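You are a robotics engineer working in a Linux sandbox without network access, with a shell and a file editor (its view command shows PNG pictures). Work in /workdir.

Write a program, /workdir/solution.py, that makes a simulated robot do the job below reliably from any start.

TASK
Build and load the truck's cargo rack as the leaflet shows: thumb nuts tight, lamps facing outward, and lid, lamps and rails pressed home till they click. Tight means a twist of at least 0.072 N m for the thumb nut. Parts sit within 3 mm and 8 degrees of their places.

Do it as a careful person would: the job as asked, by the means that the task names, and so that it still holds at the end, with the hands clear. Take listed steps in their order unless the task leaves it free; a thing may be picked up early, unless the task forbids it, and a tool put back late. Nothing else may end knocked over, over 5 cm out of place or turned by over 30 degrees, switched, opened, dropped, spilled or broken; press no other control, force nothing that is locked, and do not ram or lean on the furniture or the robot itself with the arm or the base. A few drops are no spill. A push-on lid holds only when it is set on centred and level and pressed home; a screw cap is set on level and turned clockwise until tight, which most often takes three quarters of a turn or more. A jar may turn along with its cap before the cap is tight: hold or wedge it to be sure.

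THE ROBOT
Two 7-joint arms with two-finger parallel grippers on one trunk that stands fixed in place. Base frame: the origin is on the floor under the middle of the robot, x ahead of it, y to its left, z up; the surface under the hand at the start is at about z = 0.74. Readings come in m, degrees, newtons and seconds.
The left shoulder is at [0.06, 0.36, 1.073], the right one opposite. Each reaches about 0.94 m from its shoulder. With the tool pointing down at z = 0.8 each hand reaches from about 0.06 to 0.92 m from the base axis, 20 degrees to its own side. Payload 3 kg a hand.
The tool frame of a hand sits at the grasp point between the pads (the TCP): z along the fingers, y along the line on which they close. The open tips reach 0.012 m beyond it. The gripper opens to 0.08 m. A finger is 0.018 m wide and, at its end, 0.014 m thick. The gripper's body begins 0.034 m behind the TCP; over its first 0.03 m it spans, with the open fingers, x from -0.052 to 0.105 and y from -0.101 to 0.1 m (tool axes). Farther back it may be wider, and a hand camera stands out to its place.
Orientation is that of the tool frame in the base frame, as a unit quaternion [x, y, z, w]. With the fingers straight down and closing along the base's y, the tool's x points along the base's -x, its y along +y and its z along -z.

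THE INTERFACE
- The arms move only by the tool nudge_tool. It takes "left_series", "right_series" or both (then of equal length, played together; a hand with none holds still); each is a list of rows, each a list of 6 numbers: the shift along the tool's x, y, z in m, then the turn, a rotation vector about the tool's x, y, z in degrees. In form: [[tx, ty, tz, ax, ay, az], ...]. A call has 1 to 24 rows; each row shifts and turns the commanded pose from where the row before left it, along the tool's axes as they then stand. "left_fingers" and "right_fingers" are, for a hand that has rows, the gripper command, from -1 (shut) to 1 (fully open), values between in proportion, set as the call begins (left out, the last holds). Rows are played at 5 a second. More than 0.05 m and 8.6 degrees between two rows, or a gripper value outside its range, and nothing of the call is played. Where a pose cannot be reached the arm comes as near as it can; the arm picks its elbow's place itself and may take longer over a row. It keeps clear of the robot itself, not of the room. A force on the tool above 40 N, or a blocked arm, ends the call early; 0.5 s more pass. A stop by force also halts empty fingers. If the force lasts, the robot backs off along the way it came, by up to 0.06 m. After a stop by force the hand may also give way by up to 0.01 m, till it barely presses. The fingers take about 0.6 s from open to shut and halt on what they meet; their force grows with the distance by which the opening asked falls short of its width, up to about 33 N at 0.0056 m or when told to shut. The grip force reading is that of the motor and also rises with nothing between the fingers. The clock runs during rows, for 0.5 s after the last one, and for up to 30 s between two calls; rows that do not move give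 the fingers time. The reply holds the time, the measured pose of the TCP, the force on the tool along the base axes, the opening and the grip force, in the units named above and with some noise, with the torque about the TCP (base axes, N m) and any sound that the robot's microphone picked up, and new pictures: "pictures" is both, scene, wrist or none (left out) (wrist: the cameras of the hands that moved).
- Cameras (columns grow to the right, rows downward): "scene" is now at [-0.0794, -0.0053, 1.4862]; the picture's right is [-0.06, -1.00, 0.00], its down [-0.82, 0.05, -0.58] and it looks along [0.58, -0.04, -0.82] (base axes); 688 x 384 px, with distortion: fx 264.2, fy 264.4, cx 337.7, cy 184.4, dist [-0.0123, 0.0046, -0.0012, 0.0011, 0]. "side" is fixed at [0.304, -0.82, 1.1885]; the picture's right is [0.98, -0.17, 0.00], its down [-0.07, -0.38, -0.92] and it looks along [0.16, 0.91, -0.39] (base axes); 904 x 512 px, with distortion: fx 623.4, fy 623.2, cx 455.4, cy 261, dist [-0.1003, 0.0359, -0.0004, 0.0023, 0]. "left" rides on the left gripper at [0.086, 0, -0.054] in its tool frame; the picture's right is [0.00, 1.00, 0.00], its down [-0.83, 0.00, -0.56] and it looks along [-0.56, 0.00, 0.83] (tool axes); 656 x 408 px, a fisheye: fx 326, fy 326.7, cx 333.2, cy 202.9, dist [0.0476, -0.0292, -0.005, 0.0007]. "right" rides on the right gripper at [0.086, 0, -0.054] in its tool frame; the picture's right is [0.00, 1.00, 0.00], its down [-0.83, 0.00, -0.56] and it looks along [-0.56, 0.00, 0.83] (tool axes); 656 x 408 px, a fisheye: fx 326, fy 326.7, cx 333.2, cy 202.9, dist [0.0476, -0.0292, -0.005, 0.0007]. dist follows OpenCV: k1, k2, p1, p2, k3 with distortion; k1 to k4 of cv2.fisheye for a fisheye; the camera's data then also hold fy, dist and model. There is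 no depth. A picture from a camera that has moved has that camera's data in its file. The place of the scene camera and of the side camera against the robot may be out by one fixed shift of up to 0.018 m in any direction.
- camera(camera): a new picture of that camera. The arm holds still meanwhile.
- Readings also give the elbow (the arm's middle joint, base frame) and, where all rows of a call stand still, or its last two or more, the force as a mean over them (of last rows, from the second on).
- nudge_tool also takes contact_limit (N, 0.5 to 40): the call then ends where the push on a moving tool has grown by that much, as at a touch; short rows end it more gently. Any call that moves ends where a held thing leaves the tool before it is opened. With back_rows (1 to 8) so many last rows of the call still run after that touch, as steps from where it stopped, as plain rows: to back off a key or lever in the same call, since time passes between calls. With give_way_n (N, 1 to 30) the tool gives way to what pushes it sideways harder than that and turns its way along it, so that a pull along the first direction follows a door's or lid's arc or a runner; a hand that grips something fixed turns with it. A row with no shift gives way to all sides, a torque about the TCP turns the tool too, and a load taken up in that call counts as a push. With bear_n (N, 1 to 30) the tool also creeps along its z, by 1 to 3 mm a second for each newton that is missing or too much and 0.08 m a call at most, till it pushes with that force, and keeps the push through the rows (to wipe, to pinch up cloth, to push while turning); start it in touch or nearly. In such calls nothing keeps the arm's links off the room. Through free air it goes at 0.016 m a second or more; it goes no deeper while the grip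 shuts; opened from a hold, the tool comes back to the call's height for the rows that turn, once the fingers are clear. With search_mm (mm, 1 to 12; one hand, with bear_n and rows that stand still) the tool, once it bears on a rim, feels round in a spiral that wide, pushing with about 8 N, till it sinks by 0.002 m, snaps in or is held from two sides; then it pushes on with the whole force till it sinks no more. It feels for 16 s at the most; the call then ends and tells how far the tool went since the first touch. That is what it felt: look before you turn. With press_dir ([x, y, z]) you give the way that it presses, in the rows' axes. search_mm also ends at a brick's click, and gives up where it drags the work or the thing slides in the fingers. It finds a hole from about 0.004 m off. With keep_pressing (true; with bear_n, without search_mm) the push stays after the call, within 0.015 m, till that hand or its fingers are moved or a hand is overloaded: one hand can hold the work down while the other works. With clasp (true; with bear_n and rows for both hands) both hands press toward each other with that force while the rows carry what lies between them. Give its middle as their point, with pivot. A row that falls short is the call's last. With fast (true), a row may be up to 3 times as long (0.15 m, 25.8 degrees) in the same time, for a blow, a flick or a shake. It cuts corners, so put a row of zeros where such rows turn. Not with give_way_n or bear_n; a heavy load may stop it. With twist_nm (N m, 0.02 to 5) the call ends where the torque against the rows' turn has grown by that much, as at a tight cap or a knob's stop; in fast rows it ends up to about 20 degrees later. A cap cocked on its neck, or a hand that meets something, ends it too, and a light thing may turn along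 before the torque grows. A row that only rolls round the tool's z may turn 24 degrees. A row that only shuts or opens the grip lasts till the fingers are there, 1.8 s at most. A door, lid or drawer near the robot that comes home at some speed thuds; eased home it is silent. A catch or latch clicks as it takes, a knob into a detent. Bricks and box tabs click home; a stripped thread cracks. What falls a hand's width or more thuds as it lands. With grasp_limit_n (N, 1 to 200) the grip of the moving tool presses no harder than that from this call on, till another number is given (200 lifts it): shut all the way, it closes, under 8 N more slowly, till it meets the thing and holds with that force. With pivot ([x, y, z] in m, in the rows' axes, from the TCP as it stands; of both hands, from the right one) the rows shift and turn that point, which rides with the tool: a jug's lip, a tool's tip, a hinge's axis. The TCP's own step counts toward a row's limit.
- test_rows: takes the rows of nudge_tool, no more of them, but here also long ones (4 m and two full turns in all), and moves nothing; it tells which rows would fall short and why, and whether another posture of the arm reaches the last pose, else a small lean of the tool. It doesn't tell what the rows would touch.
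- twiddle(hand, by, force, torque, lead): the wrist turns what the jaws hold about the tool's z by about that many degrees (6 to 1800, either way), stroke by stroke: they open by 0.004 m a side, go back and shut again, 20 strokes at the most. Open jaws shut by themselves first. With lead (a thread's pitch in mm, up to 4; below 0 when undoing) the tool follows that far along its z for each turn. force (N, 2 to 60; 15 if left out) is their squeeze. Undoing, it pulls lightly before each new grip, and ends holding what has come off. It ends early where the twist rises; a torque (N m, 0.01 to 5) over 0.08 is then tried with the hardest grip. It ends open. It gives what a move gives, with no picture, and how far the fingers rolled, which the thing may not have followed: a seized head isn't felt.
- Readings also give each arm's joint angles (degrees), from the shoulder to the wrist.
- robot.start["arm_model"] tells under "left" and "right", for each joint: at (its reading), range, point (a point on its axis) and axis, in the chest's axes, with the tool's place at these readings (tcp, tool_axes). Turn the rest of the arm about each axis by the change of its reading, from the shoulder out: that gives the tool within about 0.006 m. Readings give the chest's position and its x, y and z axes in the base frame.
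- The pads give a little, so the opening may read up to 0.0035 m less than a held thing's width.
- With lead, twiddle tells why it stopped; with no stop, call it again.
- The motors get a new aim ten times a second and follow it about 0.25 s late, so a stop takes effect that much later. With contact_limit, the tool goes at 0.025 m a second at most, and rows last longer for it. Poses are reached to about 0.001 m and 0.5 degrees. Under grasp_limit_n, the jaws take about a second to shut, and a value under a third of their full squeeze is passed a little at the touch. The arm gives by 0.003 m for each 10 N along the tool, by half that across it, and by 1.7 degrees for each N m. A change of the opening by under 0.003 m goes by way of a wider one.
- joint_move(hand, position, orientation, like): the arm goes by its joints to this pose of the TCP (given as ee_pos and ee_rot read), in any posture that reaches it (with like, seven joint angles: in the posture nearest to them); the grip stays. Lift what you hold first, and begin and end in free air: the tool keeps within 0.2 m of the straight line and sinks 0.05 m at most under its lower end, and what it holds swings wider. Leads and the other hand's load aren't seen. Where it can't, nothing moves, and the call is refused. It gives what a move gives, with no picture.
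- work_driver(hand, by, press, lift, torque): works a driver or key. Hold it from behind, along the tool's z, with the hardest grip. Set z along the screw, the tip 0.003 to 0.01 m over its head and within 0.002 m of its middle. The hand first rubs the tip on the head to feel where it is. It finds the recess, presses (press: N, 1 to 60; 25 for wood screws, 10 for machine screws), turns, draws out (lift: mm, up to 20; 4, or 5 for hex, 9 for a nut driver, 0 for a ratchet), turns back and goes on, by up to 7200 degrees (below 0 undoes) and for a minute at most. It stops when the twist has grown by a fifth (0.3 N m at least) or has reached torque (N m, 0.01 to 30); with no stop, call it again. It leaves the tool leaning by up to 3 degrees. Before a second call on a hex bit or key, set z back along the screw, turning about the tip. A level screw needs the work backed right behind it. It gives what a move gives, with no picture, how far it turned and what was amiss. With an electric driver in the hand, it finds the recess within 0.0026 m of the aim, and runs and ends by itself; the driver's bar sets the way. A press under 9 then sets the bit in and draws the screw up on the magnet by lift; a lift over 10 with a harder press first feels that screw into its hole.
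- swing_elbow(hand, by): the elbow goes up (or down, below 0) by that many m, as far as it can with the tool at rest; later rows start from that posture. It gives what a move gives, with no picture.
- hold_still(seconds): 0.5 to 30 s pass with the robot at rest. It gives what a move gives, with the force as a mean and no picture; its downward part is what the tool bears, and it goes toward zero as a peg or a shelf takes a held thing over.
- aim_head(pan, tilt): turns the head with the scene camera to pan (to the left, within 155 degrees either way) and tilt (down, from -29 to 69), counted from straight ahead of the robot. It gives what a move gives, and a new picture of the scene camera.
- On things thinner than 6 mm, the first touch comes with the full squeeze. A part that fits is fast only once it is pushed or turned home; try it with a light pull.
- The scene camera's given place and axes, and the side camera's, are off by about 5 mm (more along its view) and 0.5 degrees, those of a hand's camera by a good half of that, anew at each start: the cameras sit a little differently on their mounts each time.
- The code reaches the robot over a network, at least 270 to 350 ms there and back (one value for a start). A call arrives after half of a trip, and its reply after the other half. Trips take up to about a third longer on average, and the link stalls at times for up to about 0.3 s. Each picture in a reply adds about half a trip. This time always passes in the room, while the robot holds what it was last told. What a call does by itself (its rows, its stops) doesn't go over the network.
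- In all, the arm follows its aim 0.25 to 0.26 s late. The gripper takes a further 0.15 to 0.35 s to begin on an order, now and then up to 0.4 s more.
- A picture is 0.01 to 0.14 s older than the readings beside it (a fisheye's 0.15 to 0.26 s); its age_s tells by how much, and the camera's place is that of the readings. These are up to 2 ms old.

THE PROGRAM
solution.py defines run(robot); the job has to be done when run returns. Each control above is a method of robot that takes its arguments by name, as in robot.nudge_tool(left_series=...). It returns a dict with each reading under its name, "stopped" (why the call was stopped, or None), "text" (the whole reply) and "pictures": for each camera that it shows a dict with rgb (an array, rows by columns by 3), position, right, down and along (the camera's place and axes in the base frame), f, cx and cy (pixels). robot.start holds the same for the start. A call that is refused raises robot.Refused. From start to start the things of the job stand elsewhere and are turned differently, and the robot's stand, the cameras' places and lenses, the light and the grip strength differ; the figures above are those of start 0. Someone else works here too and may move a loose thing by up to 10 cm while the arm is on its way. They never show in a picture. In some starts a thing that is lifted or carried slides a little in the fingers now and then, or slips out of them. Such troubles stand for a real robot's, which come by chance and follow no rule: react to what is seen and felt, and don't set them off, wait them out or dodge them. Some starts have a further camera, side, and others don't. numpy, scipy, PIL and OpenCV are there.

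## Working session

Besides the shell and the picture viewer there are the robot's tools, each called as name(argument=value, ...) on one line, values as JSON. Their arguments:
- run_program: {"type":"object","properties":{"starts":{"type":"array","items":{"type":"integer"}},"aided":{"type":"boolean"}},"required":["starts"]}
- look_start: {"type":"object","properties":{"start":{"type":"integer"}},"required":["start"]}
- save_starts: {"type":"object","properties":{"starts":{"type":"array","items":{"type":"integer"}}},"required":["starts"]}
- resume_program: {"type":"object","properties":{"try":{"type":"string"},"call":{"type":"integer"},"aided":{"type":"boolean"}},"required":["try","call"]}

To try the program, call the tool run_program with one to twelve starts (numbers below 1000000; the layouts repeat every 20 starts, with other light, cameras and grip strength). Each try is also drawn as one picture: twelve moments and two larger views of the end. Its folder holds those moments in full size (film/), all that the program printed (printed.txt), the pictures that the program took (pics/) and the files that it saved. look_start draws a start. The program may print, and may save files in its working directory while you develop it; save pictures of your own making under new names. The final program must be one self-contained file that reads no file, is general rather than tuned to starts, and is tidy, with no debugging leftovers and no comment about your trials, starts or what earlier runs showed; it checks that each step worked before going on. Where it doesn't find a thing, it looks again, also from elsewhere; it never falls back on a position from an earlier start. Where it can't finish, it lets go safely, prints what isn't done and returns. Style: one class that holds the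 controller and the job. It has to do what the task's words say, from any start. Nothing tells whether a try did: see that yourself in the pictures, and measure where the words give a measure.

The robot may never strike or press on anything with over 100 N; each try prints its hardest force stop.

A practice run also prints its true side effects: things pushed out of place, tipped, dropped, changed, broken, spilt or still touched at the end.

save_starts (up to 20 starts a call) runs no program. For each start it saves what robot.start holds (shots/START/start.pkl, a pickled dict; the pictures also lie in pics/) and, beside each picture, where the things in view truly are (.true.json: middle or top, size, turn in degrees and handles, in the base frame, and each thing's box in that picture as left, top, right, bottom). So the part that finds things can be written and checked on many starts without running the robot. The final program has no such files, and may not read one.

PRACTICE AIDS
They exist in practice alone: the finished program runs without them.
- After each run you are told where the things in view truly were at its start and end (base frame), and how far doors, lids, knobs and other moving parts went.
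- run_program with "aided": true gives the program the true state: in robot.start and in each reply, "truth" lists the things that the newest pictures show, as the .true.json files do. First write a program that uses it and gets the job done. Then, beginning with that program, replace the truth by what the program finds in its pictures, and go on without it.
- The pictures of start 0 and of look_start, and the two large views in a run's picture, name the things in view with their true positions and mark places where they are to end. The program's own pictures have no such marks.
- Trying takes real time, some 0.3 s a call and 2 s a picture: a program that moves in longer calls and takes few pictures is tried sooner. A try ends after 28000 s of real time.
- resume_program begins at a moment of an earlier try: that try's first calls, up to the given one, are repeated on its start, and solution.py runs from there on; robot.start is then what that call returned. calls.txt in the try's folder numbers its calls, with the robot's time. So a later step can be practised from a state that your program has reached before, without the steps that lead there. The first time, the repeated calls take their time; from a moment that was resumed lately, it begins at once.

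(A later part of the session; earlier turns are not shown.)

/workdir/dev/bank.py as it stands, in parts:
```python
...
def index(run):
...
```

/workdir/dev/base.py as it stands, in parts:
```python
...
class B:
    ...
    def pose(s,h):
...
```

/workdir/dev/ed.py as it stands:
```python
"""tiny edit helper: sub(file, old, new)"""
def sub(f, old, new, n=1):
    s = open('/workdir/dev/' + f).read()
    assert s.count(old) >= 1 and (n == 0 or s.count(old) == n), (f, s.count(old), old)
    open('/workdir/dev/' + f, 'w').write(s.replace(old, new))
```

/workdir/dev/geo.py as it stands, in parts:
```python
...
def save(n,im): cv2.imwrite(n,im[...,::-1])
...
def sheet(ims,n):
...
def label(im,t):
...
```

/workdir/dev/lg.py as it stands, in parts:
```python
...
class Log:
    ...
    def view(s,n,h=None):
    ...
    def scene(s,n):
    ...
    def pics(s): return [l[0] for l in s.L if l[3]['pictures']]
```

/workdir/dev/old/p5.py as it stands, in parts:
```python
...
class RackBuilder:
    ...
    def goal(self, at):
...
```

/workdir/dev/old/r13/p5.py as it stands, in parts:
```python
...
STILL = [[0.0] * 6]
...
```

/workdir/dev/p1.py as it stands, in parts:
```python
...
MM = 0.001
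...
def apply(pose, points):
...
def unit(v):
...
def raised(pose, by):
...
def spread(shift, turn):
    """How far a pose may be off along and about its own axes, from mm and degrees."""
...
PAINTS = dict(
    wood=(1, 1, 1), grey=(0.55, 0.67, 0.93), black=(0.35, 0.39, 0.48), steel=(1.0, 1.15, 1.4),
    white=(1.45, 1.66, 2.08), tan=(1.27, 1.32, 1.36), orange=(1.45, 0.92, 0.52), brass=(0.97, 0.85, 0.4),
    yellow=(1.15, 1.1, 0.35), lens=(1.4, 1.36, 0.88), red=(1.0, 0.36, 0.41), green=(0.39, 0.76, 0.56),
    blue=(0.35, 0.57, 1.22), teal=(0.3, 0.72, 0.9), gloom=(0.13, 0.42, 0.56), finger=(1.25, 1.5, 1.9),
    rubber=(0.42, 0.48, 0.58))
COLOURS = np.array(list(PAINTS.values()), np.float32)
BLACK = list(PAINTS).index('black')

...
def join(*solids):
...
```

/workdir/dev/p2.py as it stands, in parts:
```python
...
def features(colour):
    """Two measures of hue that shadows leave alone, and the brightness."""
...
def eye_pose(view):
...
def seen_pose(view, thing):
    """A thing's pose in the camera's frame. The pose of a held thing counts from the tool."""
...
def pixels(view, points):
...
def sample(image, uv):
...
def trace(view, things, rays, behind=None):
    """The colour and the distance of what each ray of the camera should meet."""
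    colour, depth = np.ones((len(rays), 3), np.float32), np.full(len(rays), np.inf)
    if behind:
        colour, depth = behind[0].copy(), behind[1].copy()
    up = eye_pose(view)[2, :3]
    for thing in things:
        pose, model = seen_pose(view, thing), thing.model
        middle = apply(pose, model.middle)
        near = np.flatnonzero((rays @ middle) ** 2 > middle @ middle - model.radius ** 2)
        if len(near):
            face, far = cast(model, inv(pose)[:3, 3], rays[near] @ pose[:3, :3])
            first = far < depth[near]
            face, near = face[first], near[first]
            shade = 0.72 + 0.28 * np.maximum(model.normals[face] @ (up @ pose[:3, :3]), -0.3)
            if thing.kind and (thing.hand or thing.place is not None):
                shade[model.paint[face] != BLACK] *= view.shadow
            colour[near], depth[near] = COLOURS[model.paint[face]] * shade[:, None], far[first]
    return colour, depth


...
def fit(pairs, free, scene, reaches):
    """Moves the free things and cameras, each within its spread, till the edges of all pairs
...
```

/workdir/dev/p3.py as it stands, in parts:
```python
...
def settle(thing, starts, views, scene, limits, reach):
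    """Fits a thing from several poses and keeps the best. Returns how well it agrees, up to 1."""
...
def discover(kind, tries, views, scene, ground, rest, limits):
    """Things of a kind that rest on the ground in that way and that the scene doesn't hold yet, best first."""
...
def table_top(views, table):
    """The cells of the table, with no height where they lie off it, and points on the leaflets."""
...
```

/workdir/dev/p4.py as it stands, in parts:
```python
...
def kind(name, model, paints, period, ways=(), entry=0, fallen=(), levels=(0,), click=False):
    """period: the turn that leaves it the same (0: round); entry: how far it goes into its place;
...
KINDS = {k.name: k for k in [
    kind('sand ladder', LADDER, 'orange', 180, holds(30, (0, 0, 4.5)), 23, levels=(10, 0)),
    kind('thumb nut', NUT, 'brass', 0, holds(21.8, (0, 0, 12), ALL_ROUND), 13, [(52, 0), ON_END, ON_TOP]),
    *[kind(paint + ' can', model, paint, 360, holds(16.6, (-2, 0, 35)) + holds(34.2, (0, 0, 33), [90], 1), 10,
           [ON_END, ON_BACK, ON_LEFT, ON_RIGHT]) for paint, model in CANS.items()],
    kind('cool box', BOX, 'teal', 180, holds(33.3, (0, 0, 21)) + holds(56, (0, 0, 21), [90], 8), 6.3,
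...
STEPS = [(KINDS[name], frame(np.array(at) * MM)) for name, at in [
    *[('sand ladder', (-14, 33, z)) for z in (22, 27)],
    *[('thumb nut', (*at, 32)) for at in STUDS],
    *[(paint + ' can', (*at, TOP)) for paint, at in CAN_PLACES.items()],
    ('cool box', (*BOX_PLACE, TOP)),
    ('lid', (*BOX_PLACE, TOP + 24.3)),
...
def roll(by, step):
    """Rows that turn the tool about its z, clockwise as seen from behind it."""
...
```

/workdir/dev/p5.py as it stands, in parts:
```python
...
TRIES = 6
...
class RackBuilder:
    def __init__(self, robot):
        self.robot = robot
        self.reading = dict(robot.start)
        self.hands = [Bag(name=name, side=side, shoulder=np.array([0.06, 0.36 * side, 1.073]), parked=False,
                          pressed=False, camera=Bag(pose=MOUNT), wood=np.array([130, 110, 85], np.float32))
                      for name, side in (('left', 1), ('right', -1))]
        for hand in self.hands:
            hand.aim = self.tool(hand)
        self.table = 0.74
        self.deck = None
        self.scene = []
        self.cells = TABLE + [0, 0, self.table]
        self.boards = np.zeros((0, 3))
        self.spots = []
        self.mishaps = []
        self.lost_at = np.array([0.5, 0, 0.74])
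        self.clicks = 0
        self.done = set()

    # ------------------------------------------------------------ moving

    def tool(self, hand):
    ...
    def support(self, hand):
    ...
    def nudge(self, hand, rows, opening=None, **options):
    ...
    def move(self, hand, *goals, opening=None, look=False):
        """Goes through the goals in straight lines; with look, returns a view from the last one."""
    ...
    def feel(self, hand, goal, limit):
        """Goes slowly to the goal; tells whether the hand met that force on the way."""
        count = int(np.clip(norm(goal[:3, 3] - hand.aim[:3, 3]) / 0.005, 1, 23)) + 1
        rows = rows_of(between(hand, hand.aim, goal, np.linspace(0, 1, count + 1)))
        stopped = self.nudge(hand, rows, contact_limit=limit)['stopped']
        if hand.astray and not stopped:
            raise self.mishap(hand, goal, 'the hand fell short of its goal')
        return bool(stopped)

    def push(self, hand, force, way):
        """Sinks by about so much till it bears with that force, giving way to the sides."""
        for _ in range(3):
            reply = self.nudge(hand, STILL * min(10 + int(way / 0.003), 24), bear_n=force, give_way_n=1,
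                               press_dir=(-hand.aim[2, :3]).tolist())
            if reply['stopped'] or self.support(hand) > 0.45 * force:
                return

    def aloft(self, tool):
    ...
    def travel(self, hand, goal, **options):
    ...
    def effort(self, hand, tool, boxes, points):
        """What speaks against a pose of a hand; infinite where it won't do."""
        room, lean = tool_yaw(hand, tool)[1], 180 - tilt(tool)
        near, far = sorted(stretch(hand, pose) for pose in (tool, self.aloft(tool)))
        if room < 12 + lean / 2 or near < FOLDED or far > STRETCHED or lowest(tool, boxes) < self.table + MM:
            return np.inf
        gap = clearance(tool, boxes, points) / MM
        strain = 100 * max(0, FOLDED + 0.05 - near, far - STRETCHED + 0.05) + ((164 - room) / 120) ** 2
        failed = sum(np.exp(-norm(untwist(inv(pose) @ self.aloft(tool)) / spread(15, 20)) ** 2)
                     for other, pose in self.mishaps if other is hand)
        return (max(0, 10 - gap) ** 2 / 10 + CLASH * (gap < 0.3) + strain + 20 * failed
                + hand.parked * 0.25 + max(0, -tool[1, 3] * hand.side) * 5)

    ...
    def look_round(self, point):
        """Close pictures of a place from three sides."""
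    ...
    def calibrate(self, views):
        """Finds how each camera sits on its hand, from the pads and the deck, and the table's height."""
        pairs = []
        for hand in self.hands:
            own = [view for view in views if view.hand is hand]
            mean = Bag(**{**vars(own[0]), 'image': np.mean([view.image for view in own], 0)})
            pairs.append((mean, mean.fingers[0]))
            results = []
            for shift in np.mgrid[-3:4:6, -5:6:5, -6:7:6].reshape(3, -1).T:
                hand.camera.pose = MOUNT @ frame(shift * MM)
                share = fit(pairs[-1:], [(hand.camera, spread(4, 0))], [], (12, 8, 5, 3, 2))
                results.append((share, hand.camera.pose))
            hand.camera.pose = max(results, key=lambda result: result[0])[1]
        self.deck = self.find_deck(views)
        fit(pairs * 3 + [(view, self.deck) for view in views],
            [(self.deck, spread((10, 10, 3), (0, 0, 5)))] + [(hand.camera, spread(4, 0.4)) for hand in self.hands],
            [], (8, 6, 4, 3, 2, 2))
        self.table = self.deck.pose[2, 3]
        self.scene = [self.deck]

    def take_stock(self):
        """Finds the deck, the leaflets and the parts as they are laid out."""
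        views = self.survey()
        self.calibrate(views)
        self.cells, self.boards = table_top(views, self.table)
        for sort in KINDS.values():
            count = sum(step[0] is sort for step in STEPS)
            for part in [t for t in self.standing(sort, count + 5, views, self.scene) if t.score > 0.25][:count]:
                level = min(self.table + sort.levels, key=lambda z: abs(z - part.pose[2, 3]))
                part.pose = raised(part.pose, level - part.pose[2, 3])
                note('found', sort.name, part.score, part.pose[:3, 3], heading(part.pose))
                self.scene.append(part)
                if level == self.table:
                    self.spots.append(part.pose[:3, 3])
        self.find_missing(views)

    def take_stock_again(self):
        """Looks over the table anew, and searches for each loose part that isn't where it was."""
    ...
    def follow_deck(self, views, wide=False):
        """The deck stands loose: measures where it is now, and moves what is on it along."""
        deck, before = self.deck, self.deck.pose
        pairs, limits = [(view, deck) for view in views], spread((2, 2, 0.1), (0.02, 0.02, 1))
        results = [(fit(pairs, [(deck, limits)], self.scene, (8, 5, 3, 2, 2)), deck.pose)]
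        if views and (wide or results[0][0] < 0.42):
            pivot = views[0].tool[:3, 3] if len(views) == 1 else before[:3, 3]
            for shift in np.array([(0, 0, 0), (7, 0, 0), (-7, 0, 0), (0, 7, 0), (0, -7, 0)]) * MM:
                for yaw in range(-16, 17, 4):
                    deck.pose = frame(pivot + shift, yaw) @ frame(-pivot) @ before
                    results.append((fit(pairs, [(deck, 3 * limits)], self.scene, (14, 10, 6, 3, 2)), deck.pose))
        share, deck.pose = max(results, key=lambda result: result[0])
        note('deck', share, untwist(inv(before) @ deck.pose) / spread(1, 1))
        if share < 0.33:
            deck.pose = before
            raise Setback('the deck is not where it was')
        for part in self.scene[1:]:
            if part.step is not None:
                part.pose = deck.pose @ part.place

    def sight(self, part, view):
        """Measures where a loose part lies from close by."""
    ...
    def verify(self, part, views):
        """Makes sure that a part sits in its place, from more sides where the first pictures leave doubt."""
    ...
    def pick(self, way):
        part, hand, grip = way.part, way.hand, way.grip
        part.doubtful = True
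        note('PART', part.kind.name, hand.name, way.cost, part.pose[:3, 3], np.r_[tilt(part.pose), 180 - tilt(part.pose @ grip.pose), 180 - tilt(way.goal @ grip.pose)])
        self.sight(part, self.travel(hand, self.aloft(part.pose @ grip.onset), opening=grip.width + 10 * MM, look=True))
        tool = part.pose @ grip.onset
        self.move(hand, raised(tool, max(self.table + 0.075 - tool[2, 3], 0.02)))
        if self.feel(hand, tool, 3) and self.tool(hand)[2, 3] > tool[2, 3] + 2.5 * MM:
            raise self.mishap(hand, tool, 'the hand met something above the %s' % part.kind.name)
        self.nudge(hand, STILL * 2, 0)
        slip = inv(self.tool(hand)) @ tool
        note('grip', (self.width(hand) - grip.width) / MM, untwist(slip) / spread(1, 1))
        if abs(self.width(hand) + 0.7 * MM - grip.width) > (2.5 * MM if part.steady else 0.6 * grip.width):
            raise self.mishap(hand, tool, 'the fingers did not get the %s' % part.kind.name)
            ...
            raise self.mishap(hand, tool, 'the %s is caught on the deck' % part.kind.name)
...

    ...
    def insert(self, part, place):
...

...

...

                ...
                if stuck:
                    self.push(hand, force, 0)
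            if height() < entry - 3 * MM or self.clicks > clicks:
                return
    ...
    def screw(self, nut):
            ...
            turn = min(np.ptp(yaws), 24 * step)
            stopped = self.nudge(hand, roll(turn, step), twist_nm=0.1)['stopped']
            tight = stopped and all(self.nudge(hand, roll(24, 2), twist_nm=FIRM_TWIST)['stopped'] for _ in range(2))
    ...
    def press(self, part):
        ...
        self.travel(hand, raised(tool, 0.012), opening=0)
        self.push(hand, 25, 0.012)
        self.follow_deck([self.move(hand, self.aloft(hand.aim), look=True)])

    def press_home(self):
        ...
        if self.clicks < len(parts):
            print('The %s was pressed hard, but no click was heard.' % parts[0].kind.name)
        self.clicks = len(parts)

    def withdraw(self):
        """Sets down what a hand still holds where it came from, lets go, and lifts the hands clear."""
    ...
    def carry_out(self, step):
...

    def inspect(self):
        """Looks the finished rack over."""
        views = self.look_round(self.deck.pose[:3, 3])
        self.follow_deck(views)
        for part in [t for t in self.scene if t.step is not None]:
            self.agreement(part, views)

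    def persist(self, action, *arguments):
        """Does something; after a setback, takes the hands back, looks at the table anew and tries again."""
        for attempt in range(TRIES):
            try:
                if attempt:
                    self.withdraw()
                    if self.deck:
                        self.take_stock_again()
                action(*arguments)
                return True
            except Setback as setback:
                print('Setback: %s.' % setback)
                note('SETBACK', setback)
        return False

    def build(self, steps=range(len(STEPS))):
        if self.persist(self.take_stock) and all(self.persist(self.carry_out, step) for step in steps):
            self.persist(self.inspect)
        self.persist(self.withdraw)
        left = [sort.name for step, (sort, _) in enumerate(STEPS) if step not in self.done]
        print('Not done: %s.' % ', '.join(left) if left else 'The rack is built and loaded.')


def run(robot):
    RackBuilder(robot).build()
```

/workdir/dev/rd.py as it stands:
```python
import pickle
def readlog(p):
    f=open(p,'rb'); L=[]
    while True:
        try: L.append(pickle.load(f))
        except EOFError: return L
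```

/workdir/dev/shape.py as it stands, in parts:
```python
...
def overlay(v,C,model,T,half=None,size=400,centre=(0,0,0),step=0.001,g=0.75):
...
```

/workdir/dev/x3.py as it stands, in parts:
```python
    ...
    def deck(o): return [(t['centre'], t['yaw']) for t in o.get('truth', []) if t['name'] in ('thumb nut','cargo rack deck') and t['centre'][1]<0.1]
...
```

View /workdir/v/q1.png

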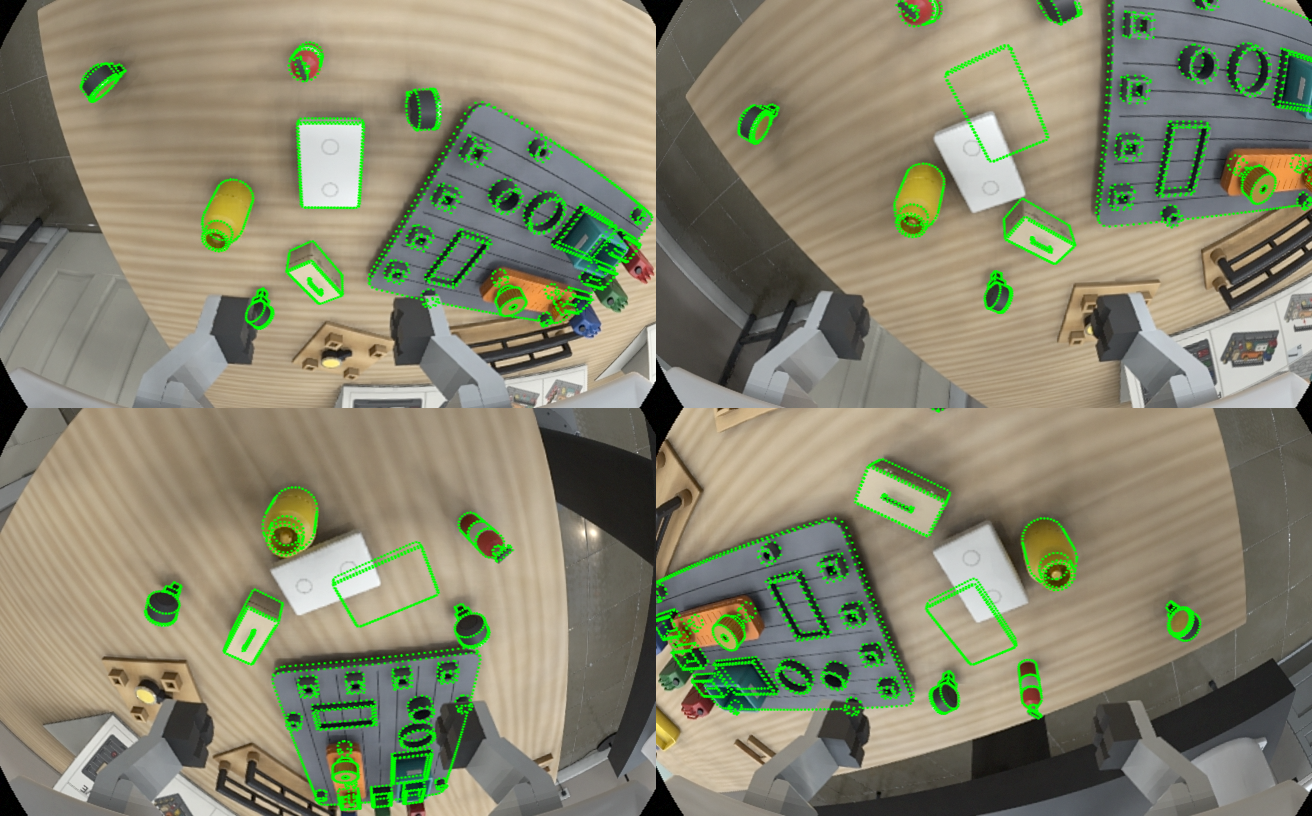

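```bash
cd /workdir/dev; cat > q3.py <<'E'
from lg import *
import re
ims=[]
for run in sorted(glob.glob('/workdir/runs/016_start*')):
    name=run.split('/')[-1]; lines=open(run+'/trace.txt').read().split('\n'); L=None
    for i,l in enumerate(lines):
        if '## PART thumb nut' in l:
            j=i+1
            while 'picture=wrist' not in lines[j]: j+=1
            n=int(lines[j].split()[0]); score=lines[j+1].split()[2]
            L=L or Log(name); v=L.view(n); sc=L.scene(n+1)
            nut=min([t for t in sc if t.kind.name=='thumb nut'],key=lambda t:norm(t.pose[:2,3]-v.tool[:2,3]))
            im=overlay(v,[nut],half=0.022,size=240,g=1.0,step=0.004)
            top=pixels(v,apply(seen_pose(v,nut),np.array([[0.007*np.cos(a),0.007*np.sin(a),0.016] for a in np.arange(8)*np.pi/4])))
            col=sample(v.image,top[None])[0].mean(0)
            eye=eye_pose(v)[:3,3]-nut.pose[:3,3]
            print(name,n,score,col,features(col),unit(eye))
            ims.append(label(im,name[-2:]+' '+score))
save('../v/q3.png',sheet(ims,5))
E
python3 q3.py
```

```text
016_start46 36 0.7217 [0.85 0.78 0.38] [ 0.09 -0.73 -0.46] [-0.28  0.34  0.9 ]
016_start46 93 0.6524 [0.85 0.79 0.37] [ 0.08 -0.76 -0.47] [0.1  0.42 0.9 ]
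016_start50 33 0.7139 [0.88 0.81 0.4 ] [ 0.08 -0.72 -0.42] [-0.27  0.34  0.9 ]
016_start50 91 0.3305 [1.91 1.85 0.99] [ 0.03 -0.63  0.42] [ 0.14 -0.42  0.9 ]
016_start50 108 0.3155 [1.91 1.86 1.  ] [ 0.03 -0.62  0.42] [ 0.17 -0.4   0.9 ]
016_start51 32 0.6325 [0.81 0.74 0.33] [ 0.1  -0.8  -0.54] [-0.1   0.43  0.9 ]
016_start51 89 0.6577 [0.88 0.81 0.37] [ 0.09 -0.77 -0.44] [-0.16  0.41  0.9 ]
016_start54 48 0.3195 [1.82 1.7  0.9 ] [ 0.07 -0.64  0.34] [-0.05 -0.44  0.9 ]
016_start54 69 0.3073 [1.86 1.75 0.92] [ 0.06 -0.64  0.37] [-0.03 -0.44  0.9 ]
016_start54 126 0.304 [1.75 1.85 1.19] [-0.06 -0.44  0.45] [ 0.2  -0.39  0.9 ]
016_start56 34 0.6627 [0.87 0.76 0.34] [ 0.13 -0.8  -0.49] [-0.41  0.17  0.89]
016_start56 91 0.519 [1.18 1.06 0.49] [ 0.11 -0.78 -0.16] [-0.44 -0.02  0.9 ]
016_start57 35 0.7114 [0.93 0.84 0.39] [ 0.09 -0.78 -0.4 ] [-0.01  0.43  0.9 ]
016_start57 93 0.2892 [1.76 1.86 1.1 ] [-0.06 -0.53  0.43] [ 0.19 -0.37  0.91]
016_start57 109 0.2874 [1.64 1.86 1.07] [-0.13 -0.55  0.39] [ 0.1  -0.41  0.91]
016_start58 32 0.6543 [0.83 0.76 0.37] [ 0.08 -0.73 -0.49] [-0.03  0.44  0.9 ]
016_start58 89 0.6169 [0.81 0.74 0.35] [ 0.09 -0.76 -0.52] [-0.01  0.43  0.9 ]
016_start59 32 0.6566 [0.88 0.81 0.37] [ 0.07 -0.79 -0.44] [-0.15  0.41  0.9 ]
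016_start59 94 0.6649 [0.92 0.85 0.4 ] [ 0.08 -0.74 -0.39] [-0.06  0.43  0.9 ]
```

```bash
cd /workdir/dev; mkdir -p old/r16; cp p?.py old/r16/; cat > e9.py <<'E'
from ed import sub
sub('p1.py',"""    rubber=(0.42, 0.48, 0.58))
COLOURS = np.array(list(PAINTS.values()), np.float32)
BLACK = list(PAINTS).index('black')""","""    rubber=(0.42, 0.48, 0.58), gleam=(1.9, 1.85, 0.95))
COLOURS = np.array(list(PAINTS.values()), np.float32)
BLACK, BRASS = (list(PAINTS).index(paint) for paint in ('black', 'brass'))""")
sub('p2.py',"""            colour[near], depth[near] = COLOURS""","""            shiny = model.paint[face] == BRASS
            if shiny.any():
                light = sample(view.image, pixels(view, rays[None, near[shiny]]))[0].mean(1) / COLOURS[BRASS].mean()
                shade[shiny] = np.clip(light, shade[shiny], 2.3)
            colour[near], depth[near] = COLOURS""")
sub('p2.py',"""The colour and the distance of what each ray of the camera should meet.""","""The colour and the distance of what each ray of the camera should meet. Brass may gleam.""")
sub('p4.py',"NUT, 'brass', 0","NUT, 'brass gleam', 0")
E
python3 e9.py; cat > q4.py <<'E'
from lg import *
import re
for run in sorted(glob.glob('/workdir/runs/016_start*')):
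    name=run.split('/')[-1]; lines=open(run+'/trace.txt').read().split('\n'); L=None; out=[]
    for i,l in enumerate(lines):
        if '## PART thumb nut' in l:
            j=i+1
            while 'picture=wrist' not in lines[j]: j+=1
            n=int(lines[j].split()[0]); score=lines[j+1].split()[2]
            L=L or Log(name); v=L.view(n); sc=L.scene(n+1)
            nut=min([t for t in sc if t.kind.name=='thumb nut'],key=lambda t:norm(t.pose[:2,3]-v.tool[:2,3]))
            p=nut.pose
            s=settle(nut,[p],[v],sc,spread((3,3,0),0),8)
            out.append('%s>%.2f%s'%(score[:4],s,(nut.pose-p)[:2,3]*1000))
    V=[L.view(n,h) for n in range(1,7) for h in('left','right')]
    sc=L.scene(9); cells,_=table_top(V,sc[0].pose[2,3]); K=KINDS['thumb nut']
    F=discover(K,7,V,[t for t in sc if t.kind.name in('deck','sand ladder')],cells,K.rests[0],spread((5,5,1),(0,0,15)))
    last=L.pics()[-3:]; sc=L.scene(last[-1]+1); V=[L.view(n) for n in last]
    fin=[settle(t,[t.pose],V,sc,spread((0.5,0.5,2),(0.2,0.2,2)),6) for t in sc if t.kind is K]
    print(name,*out,'| survey',[round(float(t.score),2) for t in F],'| final',np.array(fin))
E
python3 q4.py; grep -h "found thumb" ../runs/016_start*/trace.txt | awk '{printf "%s ",$5}'
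```

```text
016_start46 0.72>0.73[0.   0.01] 0.65>0.66[-0.05  0.03] | survey [0.73, 0.69, 0.24, 0.22, 0.22, 0.22, 0.21] | final [0.47 0.5 ]
016_start50 0.71>0.72[-0.01 -0.01] 0.33>0.65[ 0.04 -0.09] 0.31>0.64[ 0.03 -0.1 ] | survey [0.71, 0.69, 0.28, 0.25] | final [0.53 0.42]
016_start51 0.63>0.63[0. 0.] 0.65>0.65[0. 0.] | survey [0.71, 0.7, 0.28, 0.28, 0.24, 0.21, 0.2] | final [0.4  0.47]
016_start54 0.31>0.64[ 0.02 -0.07] 0.30>0.65[ 0.06 -0.14] 0.30>0.56[ 0.04 -0.07] | survey [0.71, 0.64, 0.24, 0.23, 0.22, 0.22] | final [0.49 0.46]
016_start56 0.66>0.66[-0.01 -0.01] 0.51>0.63[-0.16 -0.16] | survey [0.67, 0.66, 0.26, 0.26, 0.21] | final [0.48 0.41]
016_start57 0.71>0.71[0. 0.] 0.28>0.59[0.03 0.01] 0.28>0.62[0.1  0.07] | survey [0.71, 0.68, 0.25, 0.25, 0.23, 0.21, 0.21] | final [0.49 0.4 ]
016_start58 0.65>0.66[ 0.01 -0.  ] 0.61>0.62[-0.02  0.02] | survey [0.69, 0.66, 0.29, 0.28, 0.24, 0.21, 0.21] | final [0.47 0.5 ]
016_start59 0.65>0.66[-0.01 -0.01] 0.66>0.66[ 0.01 -0.01] | survey [0.69, 0.65, 0.28, 0.25, 0.24, 0.23, 0.22] | final [0.49 0.47]
0.4355 0.3713 0.4897 0.378 0.7146 0.3792 0.5237 0.4292 0.378 0.5689 0.371 0.6413 0.3788 0.6726 0.4412 
```

```bash
cd /workdir/dev; grep -h "## found" ../runs/01[4-6]_start*/trace.txt | sed 's/.*## found //; s/\[.*//' | awk '{s=$NF; $NF=""; k=$0; if(!(k in m)||s<m[k])m[k]=s; n[k]++; t[k]+=s} END{for(k in m)print k, m[k], t[k]/n[k], n[k]}'; python3 sm.py '016*' | grep -o "^ *[0-9]* [a-z ]* [lr] c.* L[0-9.]*" | awk '{k=$2; s=substr($NF,2); if(!(k in m)||s<m[k])m[k]=s} END{for(k in m)print "look",k,m[k]}'; python3 sm.py '016*' | grep EXAMINE | cut -c1-200; cat fake.py | head -50
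```

```text
lid  0.6544 0.730514 14
sand ladder  0.5594 0.662361 28
thumb nut  0.3441 0.466519 27
red can  0.5679 0.6317 14
rail  0.443 0.513789 28
extinguisher  0.4387 0.530607 14
blue can  0.5857 0.646271 14
gas bottle  0.4844 0.531329 14
cool box  0.4112 0.474757 14
tool chest  0.4371 0.554171 14
lamp  0.4029 0.540605 55
green can  0.5312 0.635671 14
look chest 0.24
look exting 0.46
look nut 0.29
look lid 0.69
look red 0.51
look rail 0.42
look box 0.42
look lamp 0.47
look bottle 0.42
look ladder 0.55
look green 0.50
look blue 0.55
      10 EXAMINE lamp [0.687 -0.21 0.753] [0.532 680 -199 754 1 -0.01 0.03]
      218 EXAMINE lid [0.496 -0.227 0.748] [0.697 496 -226 748 -0.00 0.02 1] [0.599 496 -226 755 0.00 0.02 -1]
      232 EXAMINE gas bottle [0.424 0.07 0.764] [0.493 424 74.1 764 0.00 -0.00 1] [0.367 424 74.3 752 -0.04 -0.00 -0.999] [0.327 423 74.9 757 0.03 -0.02 -0.999]
      325 EXAMINE lamp [0.402 -0.33 0.757] [0.56 403 -331 758 0.01 -0.01 1]
      104 EXAMINE thumb nut [0.289 0.219 0.747] [0.484 290 219 749 -0.01 0.00 1] [0.469 289 219 749 0.00 0.00 1] [0.393 289 219 755 -0.01 0.01 -1] ELBOW:0.105 ELBOW:0.04932 [0.408 0.05 0.401 0.289 -0.
      183 EXAMINE blue can [0.782 0.214 0.763] [0.573 781 215 764 0.00 -0.01 1] [0.335 778 212 761 -0.988 -0.02 0.153] [0.327 777 211 762 1 0.01 0.03]
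      10 EXAMINE thumb nut [0.428 0.466 0.76] [0.221 425 469 747 -0.08 0.00 -0.997] [0.201 429 466 747 -0.116 -0.202 -0.973]
      13 EXAMINE thumb nut [0.5 0 0.74] [0.102 564 20.4 751 0.361 0.932 -0.02] [-0.28 481 24.3 782 0.00 0.14 0.99]
      16 EXAMINE thumb nut [0.447 -0.03 0.741] [0 414 -94.8 737 -0.678 -0.694 0.242] [-0.327 480 23.9 787 -0.01 0.05 0.999]
      19 EXAMINE thumb nut [0.426 0.342 0.744] [0.226 430 345 740 0.269 0.373 -0.888] [0.222 427 344 748 0.42 -0.05 -0.906]
      22 EXAMINE thumb nut [0.54 0.342 0.746] [0.152 476 388 784 -0.05 -0.136 -0.989]
      60 EXAMINE thumb nut [0.625 0.08 0.749] [0.608 625 82.1 748 -0.02 0.01 1] [0.55 625 82.1 754 -0.01 -0.00 -1] [0.514 625 82.8 748 -0.278 0.04 0.96] ELBOW:0.1131 ELBOW:0.04043 [-0.0971 0.175 -0.2 
      65 EXAMINE thumb nut [0.254 0.252 0.749] [0.434 254 252 748 0.01 -0.02 1] [0.432 254 252 748 -0.01 0.02 1] [0.366 254 252 754 -0.02 -0.02 -1] ELBOW:0.124 ELBOW:0.006612 [0.315 0.04 -0.499 0.00 0
      256 EXAMINE tool chest [0.309 -0.09 0.754] [0.5 308 -93.8 754 -0.00 -0.00 1] [0.476 308 -94.1 749 -0.04 0.00 -0.999] [0.467 308 -95.8 752 -1 0.00 -0.01]
      105 EXAMINE thumb nut [0.305 0.315 0.748] [0.45 305 317 749 -0.01 0.01 1] [0.44 305 317 749 0.01 -0.01 1] [0.377 305 317 754 -0.02 0.01 -1] ELBOW:0.1146 ELBOW:0.04082 [0.368 0.157 0.00 0.02 -0.1
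      215 EXAMINE red can [0.392 0.185 0.748] [0.655 392 185 749 -0.00 -1 -0.00] [0.56 393 185 749 0.01 1 -0.00] [0.296 391 187 754 0.984 0.167 0.06]
      243 EXAMINE red can [0.305 0.317 0.763] [0.586 305 317 763 0.01 -0.00 1] [0.387 300 321 760 1 0.03 -0.00] [0.36 300 321 759 -1 -0.03 -0.01] ELBOW:0.1206 ELBOW:0.0267 [0.02 0.501 -0.599 0.287 -0.
      310 EXAMINE rail [0.71 0.01 0.764] [0.379 710 11 765 0.00 -0.01 1] [0.362 710 6.4 765 -0.00 0.02 1] [0.03 662 34.4 771 0.01 0.16 0.987]
"""offline smoke test: replay the survey of a logged run, then plan every step"""
from lg import *
def note(*a): a[0]=='found' and a[2]>0.4 or print('  ##',*[np.round(x,3) if isinstance(x,(float,np.ndarray)) else x for x in a])
import builtins
run=sys.argv[1]; L=Log(run)
st=pickle.load(open('/workdir/shots/%d/start.pkl'%(int(run.split('start')[1])%20),'rb'))
class R:
    start=st; Refused=KeyError; n=0
    def nudge_tool(s,**kw):
        s.n+=1; o=L.by[s.n][3]
        return {**o,'pictures':{h:{**p,'rgb':cv2.imdecode(p['rgb'],1)} for h,p in o['pictures'].items()}}
RackBuilder.take_stock.__globals__['note']=note
job=RackBuilder(R()); t=time.time()
import os
if os.path.exists('/tmp/st_%s.pkl'%run) and len(sys.argv)<3:
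    job.table,job.boards,job.spots,sc=pickle.load(open('/tmp/st_%s.pkl'%run,'rb')); job.scene=[new_thing({**KINDS,'deck':PLATFORM}[k],p) for k,p in sc]; job.deck=job.scene[0]
else:
    job.take_stock(); pickle.dump((job.table,job.boards,job.spots,[(t.kind.name,t.pose) for t in job.scene]),open('/tmp/st_%s.pkl'%run,'wb'))
for k,(sort,place) in enumerate(STEPS):
    t=time.time()
    goals=[(job.deck.pose@place@frame(yaw=turn),0) for turn in range(0,360,sort.period or 30)]
    part,way=min(((p,job.plan(p,goals)) for p in job.scene if p.kind is sort and p.step is None),key=lambda c:c[1].cost+200*min(0.08,norm([(job.deck.pose@at)[:3,3] for o,at in STEPS if o is sort]-c[0].pose[:3,3],axis=1).min()))
    if way.cost==np.inf: print(sort.name,'INF',part.pose[:3,3]); job.mount(part,k,place); continue
    if way.cost>10: print(sort.name,np.round((inv(job.deck.pose)@job.deck.pose@way.grip.pose)[:3,3]*1000),way.hand.name,'%.1f'%way.cost,'lean %.0f w%.0f'%(180-tilt(part.pose@way.grip.pose),way.grip.width*1000),'%.1fs'%(time.time()-t))
    if way.cost>10:
        for nm,pose,more in (('pick',part.pose,10),('place',way.goal,4)):
            b=hand_boxes(way.grip.width,way.grip.width+more*MM); tool=pose@way.grip.pose
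            print('    ',nm,tool[:3,3],[(t.kind.name,round(g*1000,1)) for t in job.scene if t is not part for g in [clearance(tool,b,surface(t))] if g<0.008],'boards %.1f'%(clearance(tool,b,job.boards)*1000))
    job.mount(part,k,inv(job.deck.pose)@way.goal)
    if 'nut' in sort.name: h,y=job.sweep(apply(part.pose,[0,0,0.0175]),0.029); np.ptp(y)<200 and print('   sweep',h.name,y[0],y[-1])
```

```bash
cd /workdir/dev; grep -n -A34 "def screw" old/r14/p5.py; awk '/^3[6-9] |^4[0-9] /{p=1} /^50 /{p=0} p' ../runs/014_start32/trace.txt | cut -c1-220; awk '/^8[0-9] |^9[0-2] /{p=1} /^93 /{p=0} p' ../runs/014_start32/trace.txt | cut -c1-250;  python3 sm.py '014*' '013*' | grep -o " S[0-9]* D[0-9.]*\(([^)]*)\)\?"
```

```text
491:    def screw(self, nut):
492-        """Turns a nut down its stud stroke by stroke, till it resists a measured twist in two grips."""
493-        width = nut.kind.holds[0].width
494-        seat = apply(nut.pose, [0, 0, 17.5 * MM])
495-        hand, yaws = self.sweep(seat, width + 7 * MM)
496-        if len(yaws) < 4:
497-            raise Setback('no hand has room to turn the nut')
498-        note('sweep', hand.name, yaws[0], yaws[-1])
499-
500-        def grip_pose(yaw):
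501-            return frame(seat + [0, 0, max(THREAD - rolled * LEAD, 0)], yaw) @ DOWN
502-
503-        rolled, firm = 0, 0
504-        self.travel(hand, raised(grip_pose(yaws[-1]), 0.025), opening=width + 7 * MM)
505-        self.feel(hand, grip_pose(yaws[-1]), 4)
506-        while firm < 2:
507-            self.nudge(hand, STILL * 2, 0)
508-            if abs(self.width(hand) - width) > 3 * MM or rolled > 3600:
509-                raise Setback('the nut does not tighten')
510-            step = 3 if firm else 20 if (rolled + np.ptp(yaws)) * LEAD < THREAD else 7
511-            turn = min(np.ptp(yaws), 24 * step)
512-            stopped = self.nudge(hand, roll(turn, step), twist_nm=0.1, **BEAR)['stopped']
513-            tight = stopped and all(self.nudge(hand, roll(24, 2), twist_nm=FIRM_TWIST)['stopped'] for _ in range(2))
514-            yaw = tool_yaw(hand, hand.aim)[0]
515-            rolled, firm = rolled + yaws[-1] - yaw, firm + 1 if tight else 0
516-            self.nudge(hand, STILL * 2, width + 7 * MM)
517-            if firm < 2:
518-                self.nudge(hand, rows_of([hand.aim, grip_pose(yaw)]) + roll(yaw - yaws[-1], 23))
519-        note('screwed', rolled)
520-        view = self.move(hand, self.aloft(hand.aim), look=True)
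521-        self.follow_deck([view], wide=True)
522-
523-    def press(self, part):
524-        """Presses on top of a mounted part with the shut fingers."""
525-        top = part.pose @ frame((0, 0, part.model.corners[:, 2].max() + 12 * MM))
36 t137/349 nudge left=5 contact=4 -> [619.0,74.1,793.9] F[-0.3,-0.1,0.4] M[0.01,-0.02,-0.01] w28.5 q3,7=[-5,83]
37 t139/351 nudge left=2 fingers=-1.0 -> [618.8,74.2,794.0] F[-0.39,0.16,0.01] M[0.0,-0.01,-0.01] w20.8 q3,7=[-5,83]
38 t143/360 nudge left=14 twist_n=0.1 bear_n=8 -> [620.1,74.1,793.6] F[-0.3,0.7,7.3] M[-0.02,0.12,0.01] w20.8 q3,7=[42,-149]
39 t145/362 nudge left=2 fingers=-0.28 -> [620.1,74.1,793.6] F[0.15,0.25,-0.08] M[-0.05,-0.01,0.01] w28.5 q3,7=[42,-149]
40 t148/364 nudge left=13 -> [618.4,75.0,792.0] F[0.1,0.2,0.3] M[-0.04,0.0,-0.03] w28.5 q3,7=[-7,83]
41 t150/367 nudge left=2 fingers=-1.0 -> [618.1,74.6,792.1] F[-0.02,0.42,0.48] M[0.03,0.02,-0.03] w20.4 q3,7=[-7,83]
42 t154/376 nudge left=14 twist_n=0.1 bear_n=8 -> [618.7,74.8,791.7] F[0.0,1.3,7.1] M[-0.02,0.06,-0.01] w20.3 q3,7=[41,-149]
43 t156/378 nudge left=2 fingers=-0.28 -> [618.6,74.8,791.7] F[-0.12,-0.19,-0.08] M[0.0,-0.02,0.04] w28.5 q3,7=[41,-149]
44 t160/381 nudge left=13 -> [617.7,75.1,791.6] F[0.7,1.1,-0.1] M[-0.03,-0.03,-0.01] w28.5 q3,7=[-8,82]
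45 t162/382 nudge left=2 fingers=-1.0 -> [617.7,75.2,791.9] F[-0.01,0.16,0.33] M[-0.03,0.02,0.0] w21.0 q3,7=[-8,82]
46 t166/389 nudge left=14 twist_n=0.1 bear_n=8 -> [617.9,75.2,791.1] F[-2.1,-0.1,8.2] M[0.03,0.05,0.01] w20.7 q3,7=[40,-150]
47 t168/392 nudge left=2 fingers=-0.28 -> [617.9,75.3,791.2] F[-0.12,-0.49,0.13] M[-0.01,-0.01,-0.01] w28.8 q3,7=[40,-150]
48 t172/394 nudge left=13 -> [618.9,74.9,792.4] F[-0.4,0.6,-0.1] M[-0.01,0.02,0.0] w28.8 q3,7=[-8,82]
49 t174/395 nudge left=2 fingers=-1.0 -> [618.9,74.4,792.1] F[-0.03,0.18,0.06] M[0.0,0.02,-0.01] w20.9 q3,7=[-8,82]
80 t256/506 nudge left=6 picture=wrist -> [618.7,74.2,865.1] F[-0.25,0.06,0.55] M[-0.04,-0.03,-0.01] w29.0 q3,7=[-10,80]
      ## deck 0.5502 [-0.133 0.205 -0.03 0.01 -0.02 0.236]
      ## PART thumb nut left 4.137 [0.47 -0.03 0.74] [0.00 0.00 0.02]
81 t271/523 nudge left=21 fast=True picture=wrist fingers=-0.2 -> [469.7,-31.6,865.0] F[-0.39,0.01,0.21] M[0.01,-0.02,-0.01] w32.1 q3,7=[33,-102]
      ## look 0.4871 [-0.01 0.953 -0.00 -0.00 -0.00 -0.00]
82 t273/524 nudge left=3 -> [469.7,-31.6,815.1] F[0.2,0.1,0.0] M[-0.01,0.02,-0.01] w32.1 q3,7=[29,-99]
83 t276/526 nudge left=12 contact=3 -> [469.8,-29.7,756.1] F[-0.3,-0.8,0.4] M[0.0,-0.02,0.0] w32.1 q3,7=[23,-95]
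84 t278/528 nudge left=2 fingers=-1.0 -> [469.7,-29.6,756.1] F[0.11,0.0,-0.06] M[0.02,0.0,-0.02] w20.5 q3,7=[23,-95]
      ## grip -1.3 [0.07 1.15 -0.115 -0.09 -0.132 -0.153]
85 t282/533 nudge left=17 fast=True picture=wrist -> [615.7,3.4,815.1] F[0.15,-0.04,-0.46] M[-0.02,0.0,-0.01] w20.5 q3,7=[14,-51]
      ## deck 0.5608 [0.227 -0.489 -0.01 0.00 -0.00 -0.06]
      ## held 0.4164 [-1.09 0.04 -0.143 0.193 0.331 0.00] 0.4103 [-0.87 0.00 -0.211]
86 t285/536 nudge left=2 -> [615.2,4.7,805.3] F[-0.7,-0.5,0.0] M[-0.01,0.03,0.0] w20.5 q3,7=[14,-51]
87 t288/541 nudge left=14 bear_n=6 give_wa=1 press_d=[0.01,-0.0,1.0] -> [615.2,4.2,792.3] F[-0.18,0.0,3.51] M[-0.04,-0.02,0.01] w20.5 q3,7=[14,-50]
      ## at [0.05 0.123 -4.43 0.208 0.179 -0.191] 0
      ## at [0.05 0.123 -4.43 0.208 0.179 -0.191] 0
      ## at [0.05 0.123 -4.43 0.208 0.179 -0.191] 0
88 t290/544 nudge left=2 fingers=-0.36 -> [615.2,4.2,792.3] F[0.17,0.04,0.2] M[0.0,0.01,0.01] w26.0 q3,7=[14,-50]
89 t292/547 nudge left=6 picture=wrist -> [614.1,4.5,864.0] F[-0.15,-0.16,0.15] M[0.02,0.03,-0.04] w26.0 q3,7=[16,-52]
      ## deck 0.5729 [-1.01 -0.387 -0.08 0.00 0.01 0.07]
      ## check 0.4027 [-0.554 -0.47 3.85 0.01 -0.06 -0.45] thumb nut
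      ## sweep left -209.7 54.32
90 t298/550 nudge left=16 fast=True fingers=-0.28 -> [615.7,5.4,818.3] F[0.7,0.0,-0.3] M[-0.03,-0.01,0.03] w28.9 q3,7=[-9,81]
91 t299/551 nudge left=5 contact=4 -> [614.5,4.5,793.7] F[0.2,-0.2,-1.0] M[0.0,0.0,0.01] w28.9 q3,7=[-9,81]
92 t301/552 nudge left=2 fingers=-1.0 -> [614.5,4.4,793.5] F[0.16,-0.25,0.01] M[0.01,0.02,0.01] w20.3 q3,7=[-9,81]
 S2205 D0.56
 S2173 D0.56
 S2184 D0.55
 S2183 D0.57
 S2190 D0.64
 S2199 D0.63(-0.4,-0.8,1.1)
 S2546 D0.70
 S2184 D0.62
 S2187 D0.66Traceback (most recent call last):
  File "/workdir/dev/sm.py", line 21, in <module>
    elif k=='held': out[-1]+=' H%.2f'%a[0]+(' SLID%.2f(%s)'%(a[7],v(a,(8,9,10))) if a[7]>a[0]+0.05 else '')
                                                                                    ~^^^
IndexError: list index out of range
```

```bash
cd /workdir/dev; cat > e9.py <<'E'
from ed import sub
sub('p5.py',"roll(turn, step), twist_nm=0.1)","roll(turn, step), twist_nm=0.1, bear_n=8)")
sub('p5.py',"""        count = int(np.clip(norm(goal[:3, 3] - hand.aim[:3, 3]) / 0.005, 1, 23)) + 1""","""        count = int(np.clip(norm(goal[:3, 3] - hand.aim[:3, 3]) / 0.0025, 1, 23)) + 1""")
sub('p5.py','''    def push(self, hand, force, way):
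        """Sinks by about so much till it bears with that force, giving way to the sides."""
        for _ in range(3):
            reply = self.nudge(hand, STILL * min(10 + int(way / 0.003), 24), bear_n=force, give_way_n=1,
                               press_dir=(-hand.aim[2, :3]).tolist())
            if reply['stopped'] or self.support(hand) > 0.45 * force:
                return
''','''    def push(self, hand, force, way=0):
        """Sinks by about so much till it bears with that force, giving way to the sides."""
        for _ in range(3):
            reply = self.nudge(hand, STILL * min(10 + int(way / 0.003), 24), bear_n=force, give_way_n=1,
                               press_dir=(-hand.aim[2, :3]).tolist())
            if reply['stopped'] or self.support(hand) > 0.45 * force:
                return

    def relax(self, hand):
        """Takes the strain of a push out of the arm."""
        self.nudge(hand, STILL * 6, bear_n=1.5, give_way_n=1, press_dir=(-hand.aim[2, :3]).tolist())
''')
sub('p5.py',"""                    self.push(hand, force, 0)
""","""                    self.push(hand, force)
            self.relax(hand)
""")
sub('p5.py',"""        self.push(hand, 25, 0.012)
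""","""        self.push(hand, 25, 0.012)
        self.relax(hand)
""")
sub('p5.py',"""        self.sight(part, self.travel(hand, self.aloft(part.pose @ grip.onset), opening=grip.width + 10 * MM, look=True))
        tool = part.pose @ grip.onset
        self.move(hand, raised(tool, max(self.table + 0.075 - tool[2, 3], 0.02)))
""","""        tool = part.pose @ grip.onset
        hover = max(self.table + 0.075 - tool[2, 3], 0.03)
        self.sight(part, self.travel(hand, raised(tool, hover), opening=grip.width + 10 * MM, look=True))
        tool = part.pose @ grip.onset
        self.move(hand, raised(tool, hover - 0.005))
""")
sub('p5.py',"""        results = [(fit(pairs, [(deck, limits)], self.scene, (8, 5, 3, 2, 2)), deck.pose)]
        if views and (wide or results[0][0] < 0.42):""","""        results = []
        for reaches in ((3, 3, 2, 2), (8, 5, 3, 2, 2)):
            deck.pose = before
            results.append((fit(pairs, [(deck, limits)], self.scene, reaches), deck.pose))
        if views and (wide or max(share for share, _ in results) < 0.42):""")
sub('p5.py',"""                + hand.parked * 0.25 + max(0, -tool[1, 3] * hand.side) * 5)""","""                + hand.parked * 0.25 + np.interp(-tool[1, 3] * hand.side, (0, 0.18, 0.38), (0, 1, 13)))""")
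sub('p5.py',"if t.score > 0.25][:count]","if t.score > 0.32][:count]")
sub('p5.py',"""        self.done = set()
""","""        self.done = set()
        self.silent = []
        self.inspected = False
""")
sub('p5.py',"""            print('The %s was pressed hard, but no click was heard.' % parts[0].kind.name)
""","""            self.silent.append(parts[0].kind.name)
""")
s=open('p5.py').read(); a=s.index("    def inspect(self):"); b=s.index("def run(robot)")
s=s[:a]+'''    def inspect(self):
        """Looks the finished rack over, but for the parts that others cover and hold."""
        views = self.look_round(self.deck.pose[:3, 3])
        self.follow_deck(views)
        for part in [t for t in self.scene[1:] if t.kind.name not in ('sand ladder', 'cool box')]:
            self.verify(part, views)
        self.inspected = True

    def left_to_do(self):
        return [step for step in range(len(STEPS)) if step not in self.done]

    def advance(self):
        if self.left_to_do():
            self.carry_out(self.left_to_do()[0])
        else:
            self.inspect()

    def persist(self, action):
        """Does something; after a setback, takes the hands back, looks at the table anew and tries again."""
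        for attempt in range(TRIES):
            try:
                if attempt:
                    self.withdraw()
                    if self.deck:
                        self.take_stock_again()
                action()
                return True
            except Setback as setback:
                print('Setback: %s.' % setback)
                note('SETBACK', setback)
        return False

    def build(self):
        going = self.persist(self.take_stock)
        for _ in range(len(STEPS) + TRIES):
            going = going and self.persist(self.advance) and not self.inspected
        self.persist(self.withdraw)
        if self.silent:
            print('Pressed hard, but not heard to click: %s.' % ', '.join(self.silent))
        if self.left_to_do():
            print('Not done: %s.' % ', '.join(STEPS[step][0].name for step in self.left_to_do()))
        else:
            print('The rack is built and loaded%s.' % ('' if self.inspected else ', but has not passed the last look'))


'''+s[b:]
open('p5.py','w').write(s)
E
python3 e9.py; cat > q5.py <<'E'
from lg import *
def note(*a): print('  ##',*a)
RackBuilder.take_stock.__globals__['note']=note
L=Log('016_start59'); v=L.view(289); sc=L.scene(289)
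j=RackBuilder.__new__(RackBuilder); j.scene=sc; j.deck=sc[0]
j.follow_deck([v])
save('../v/q5.png',overlay(v,sc,size=1200))
E
python3 q5.py
```

```text
  ## deck 0.44955265379634146 [-3.87 -2.14 -1.21  0.02 -0.02 -0.18]
```

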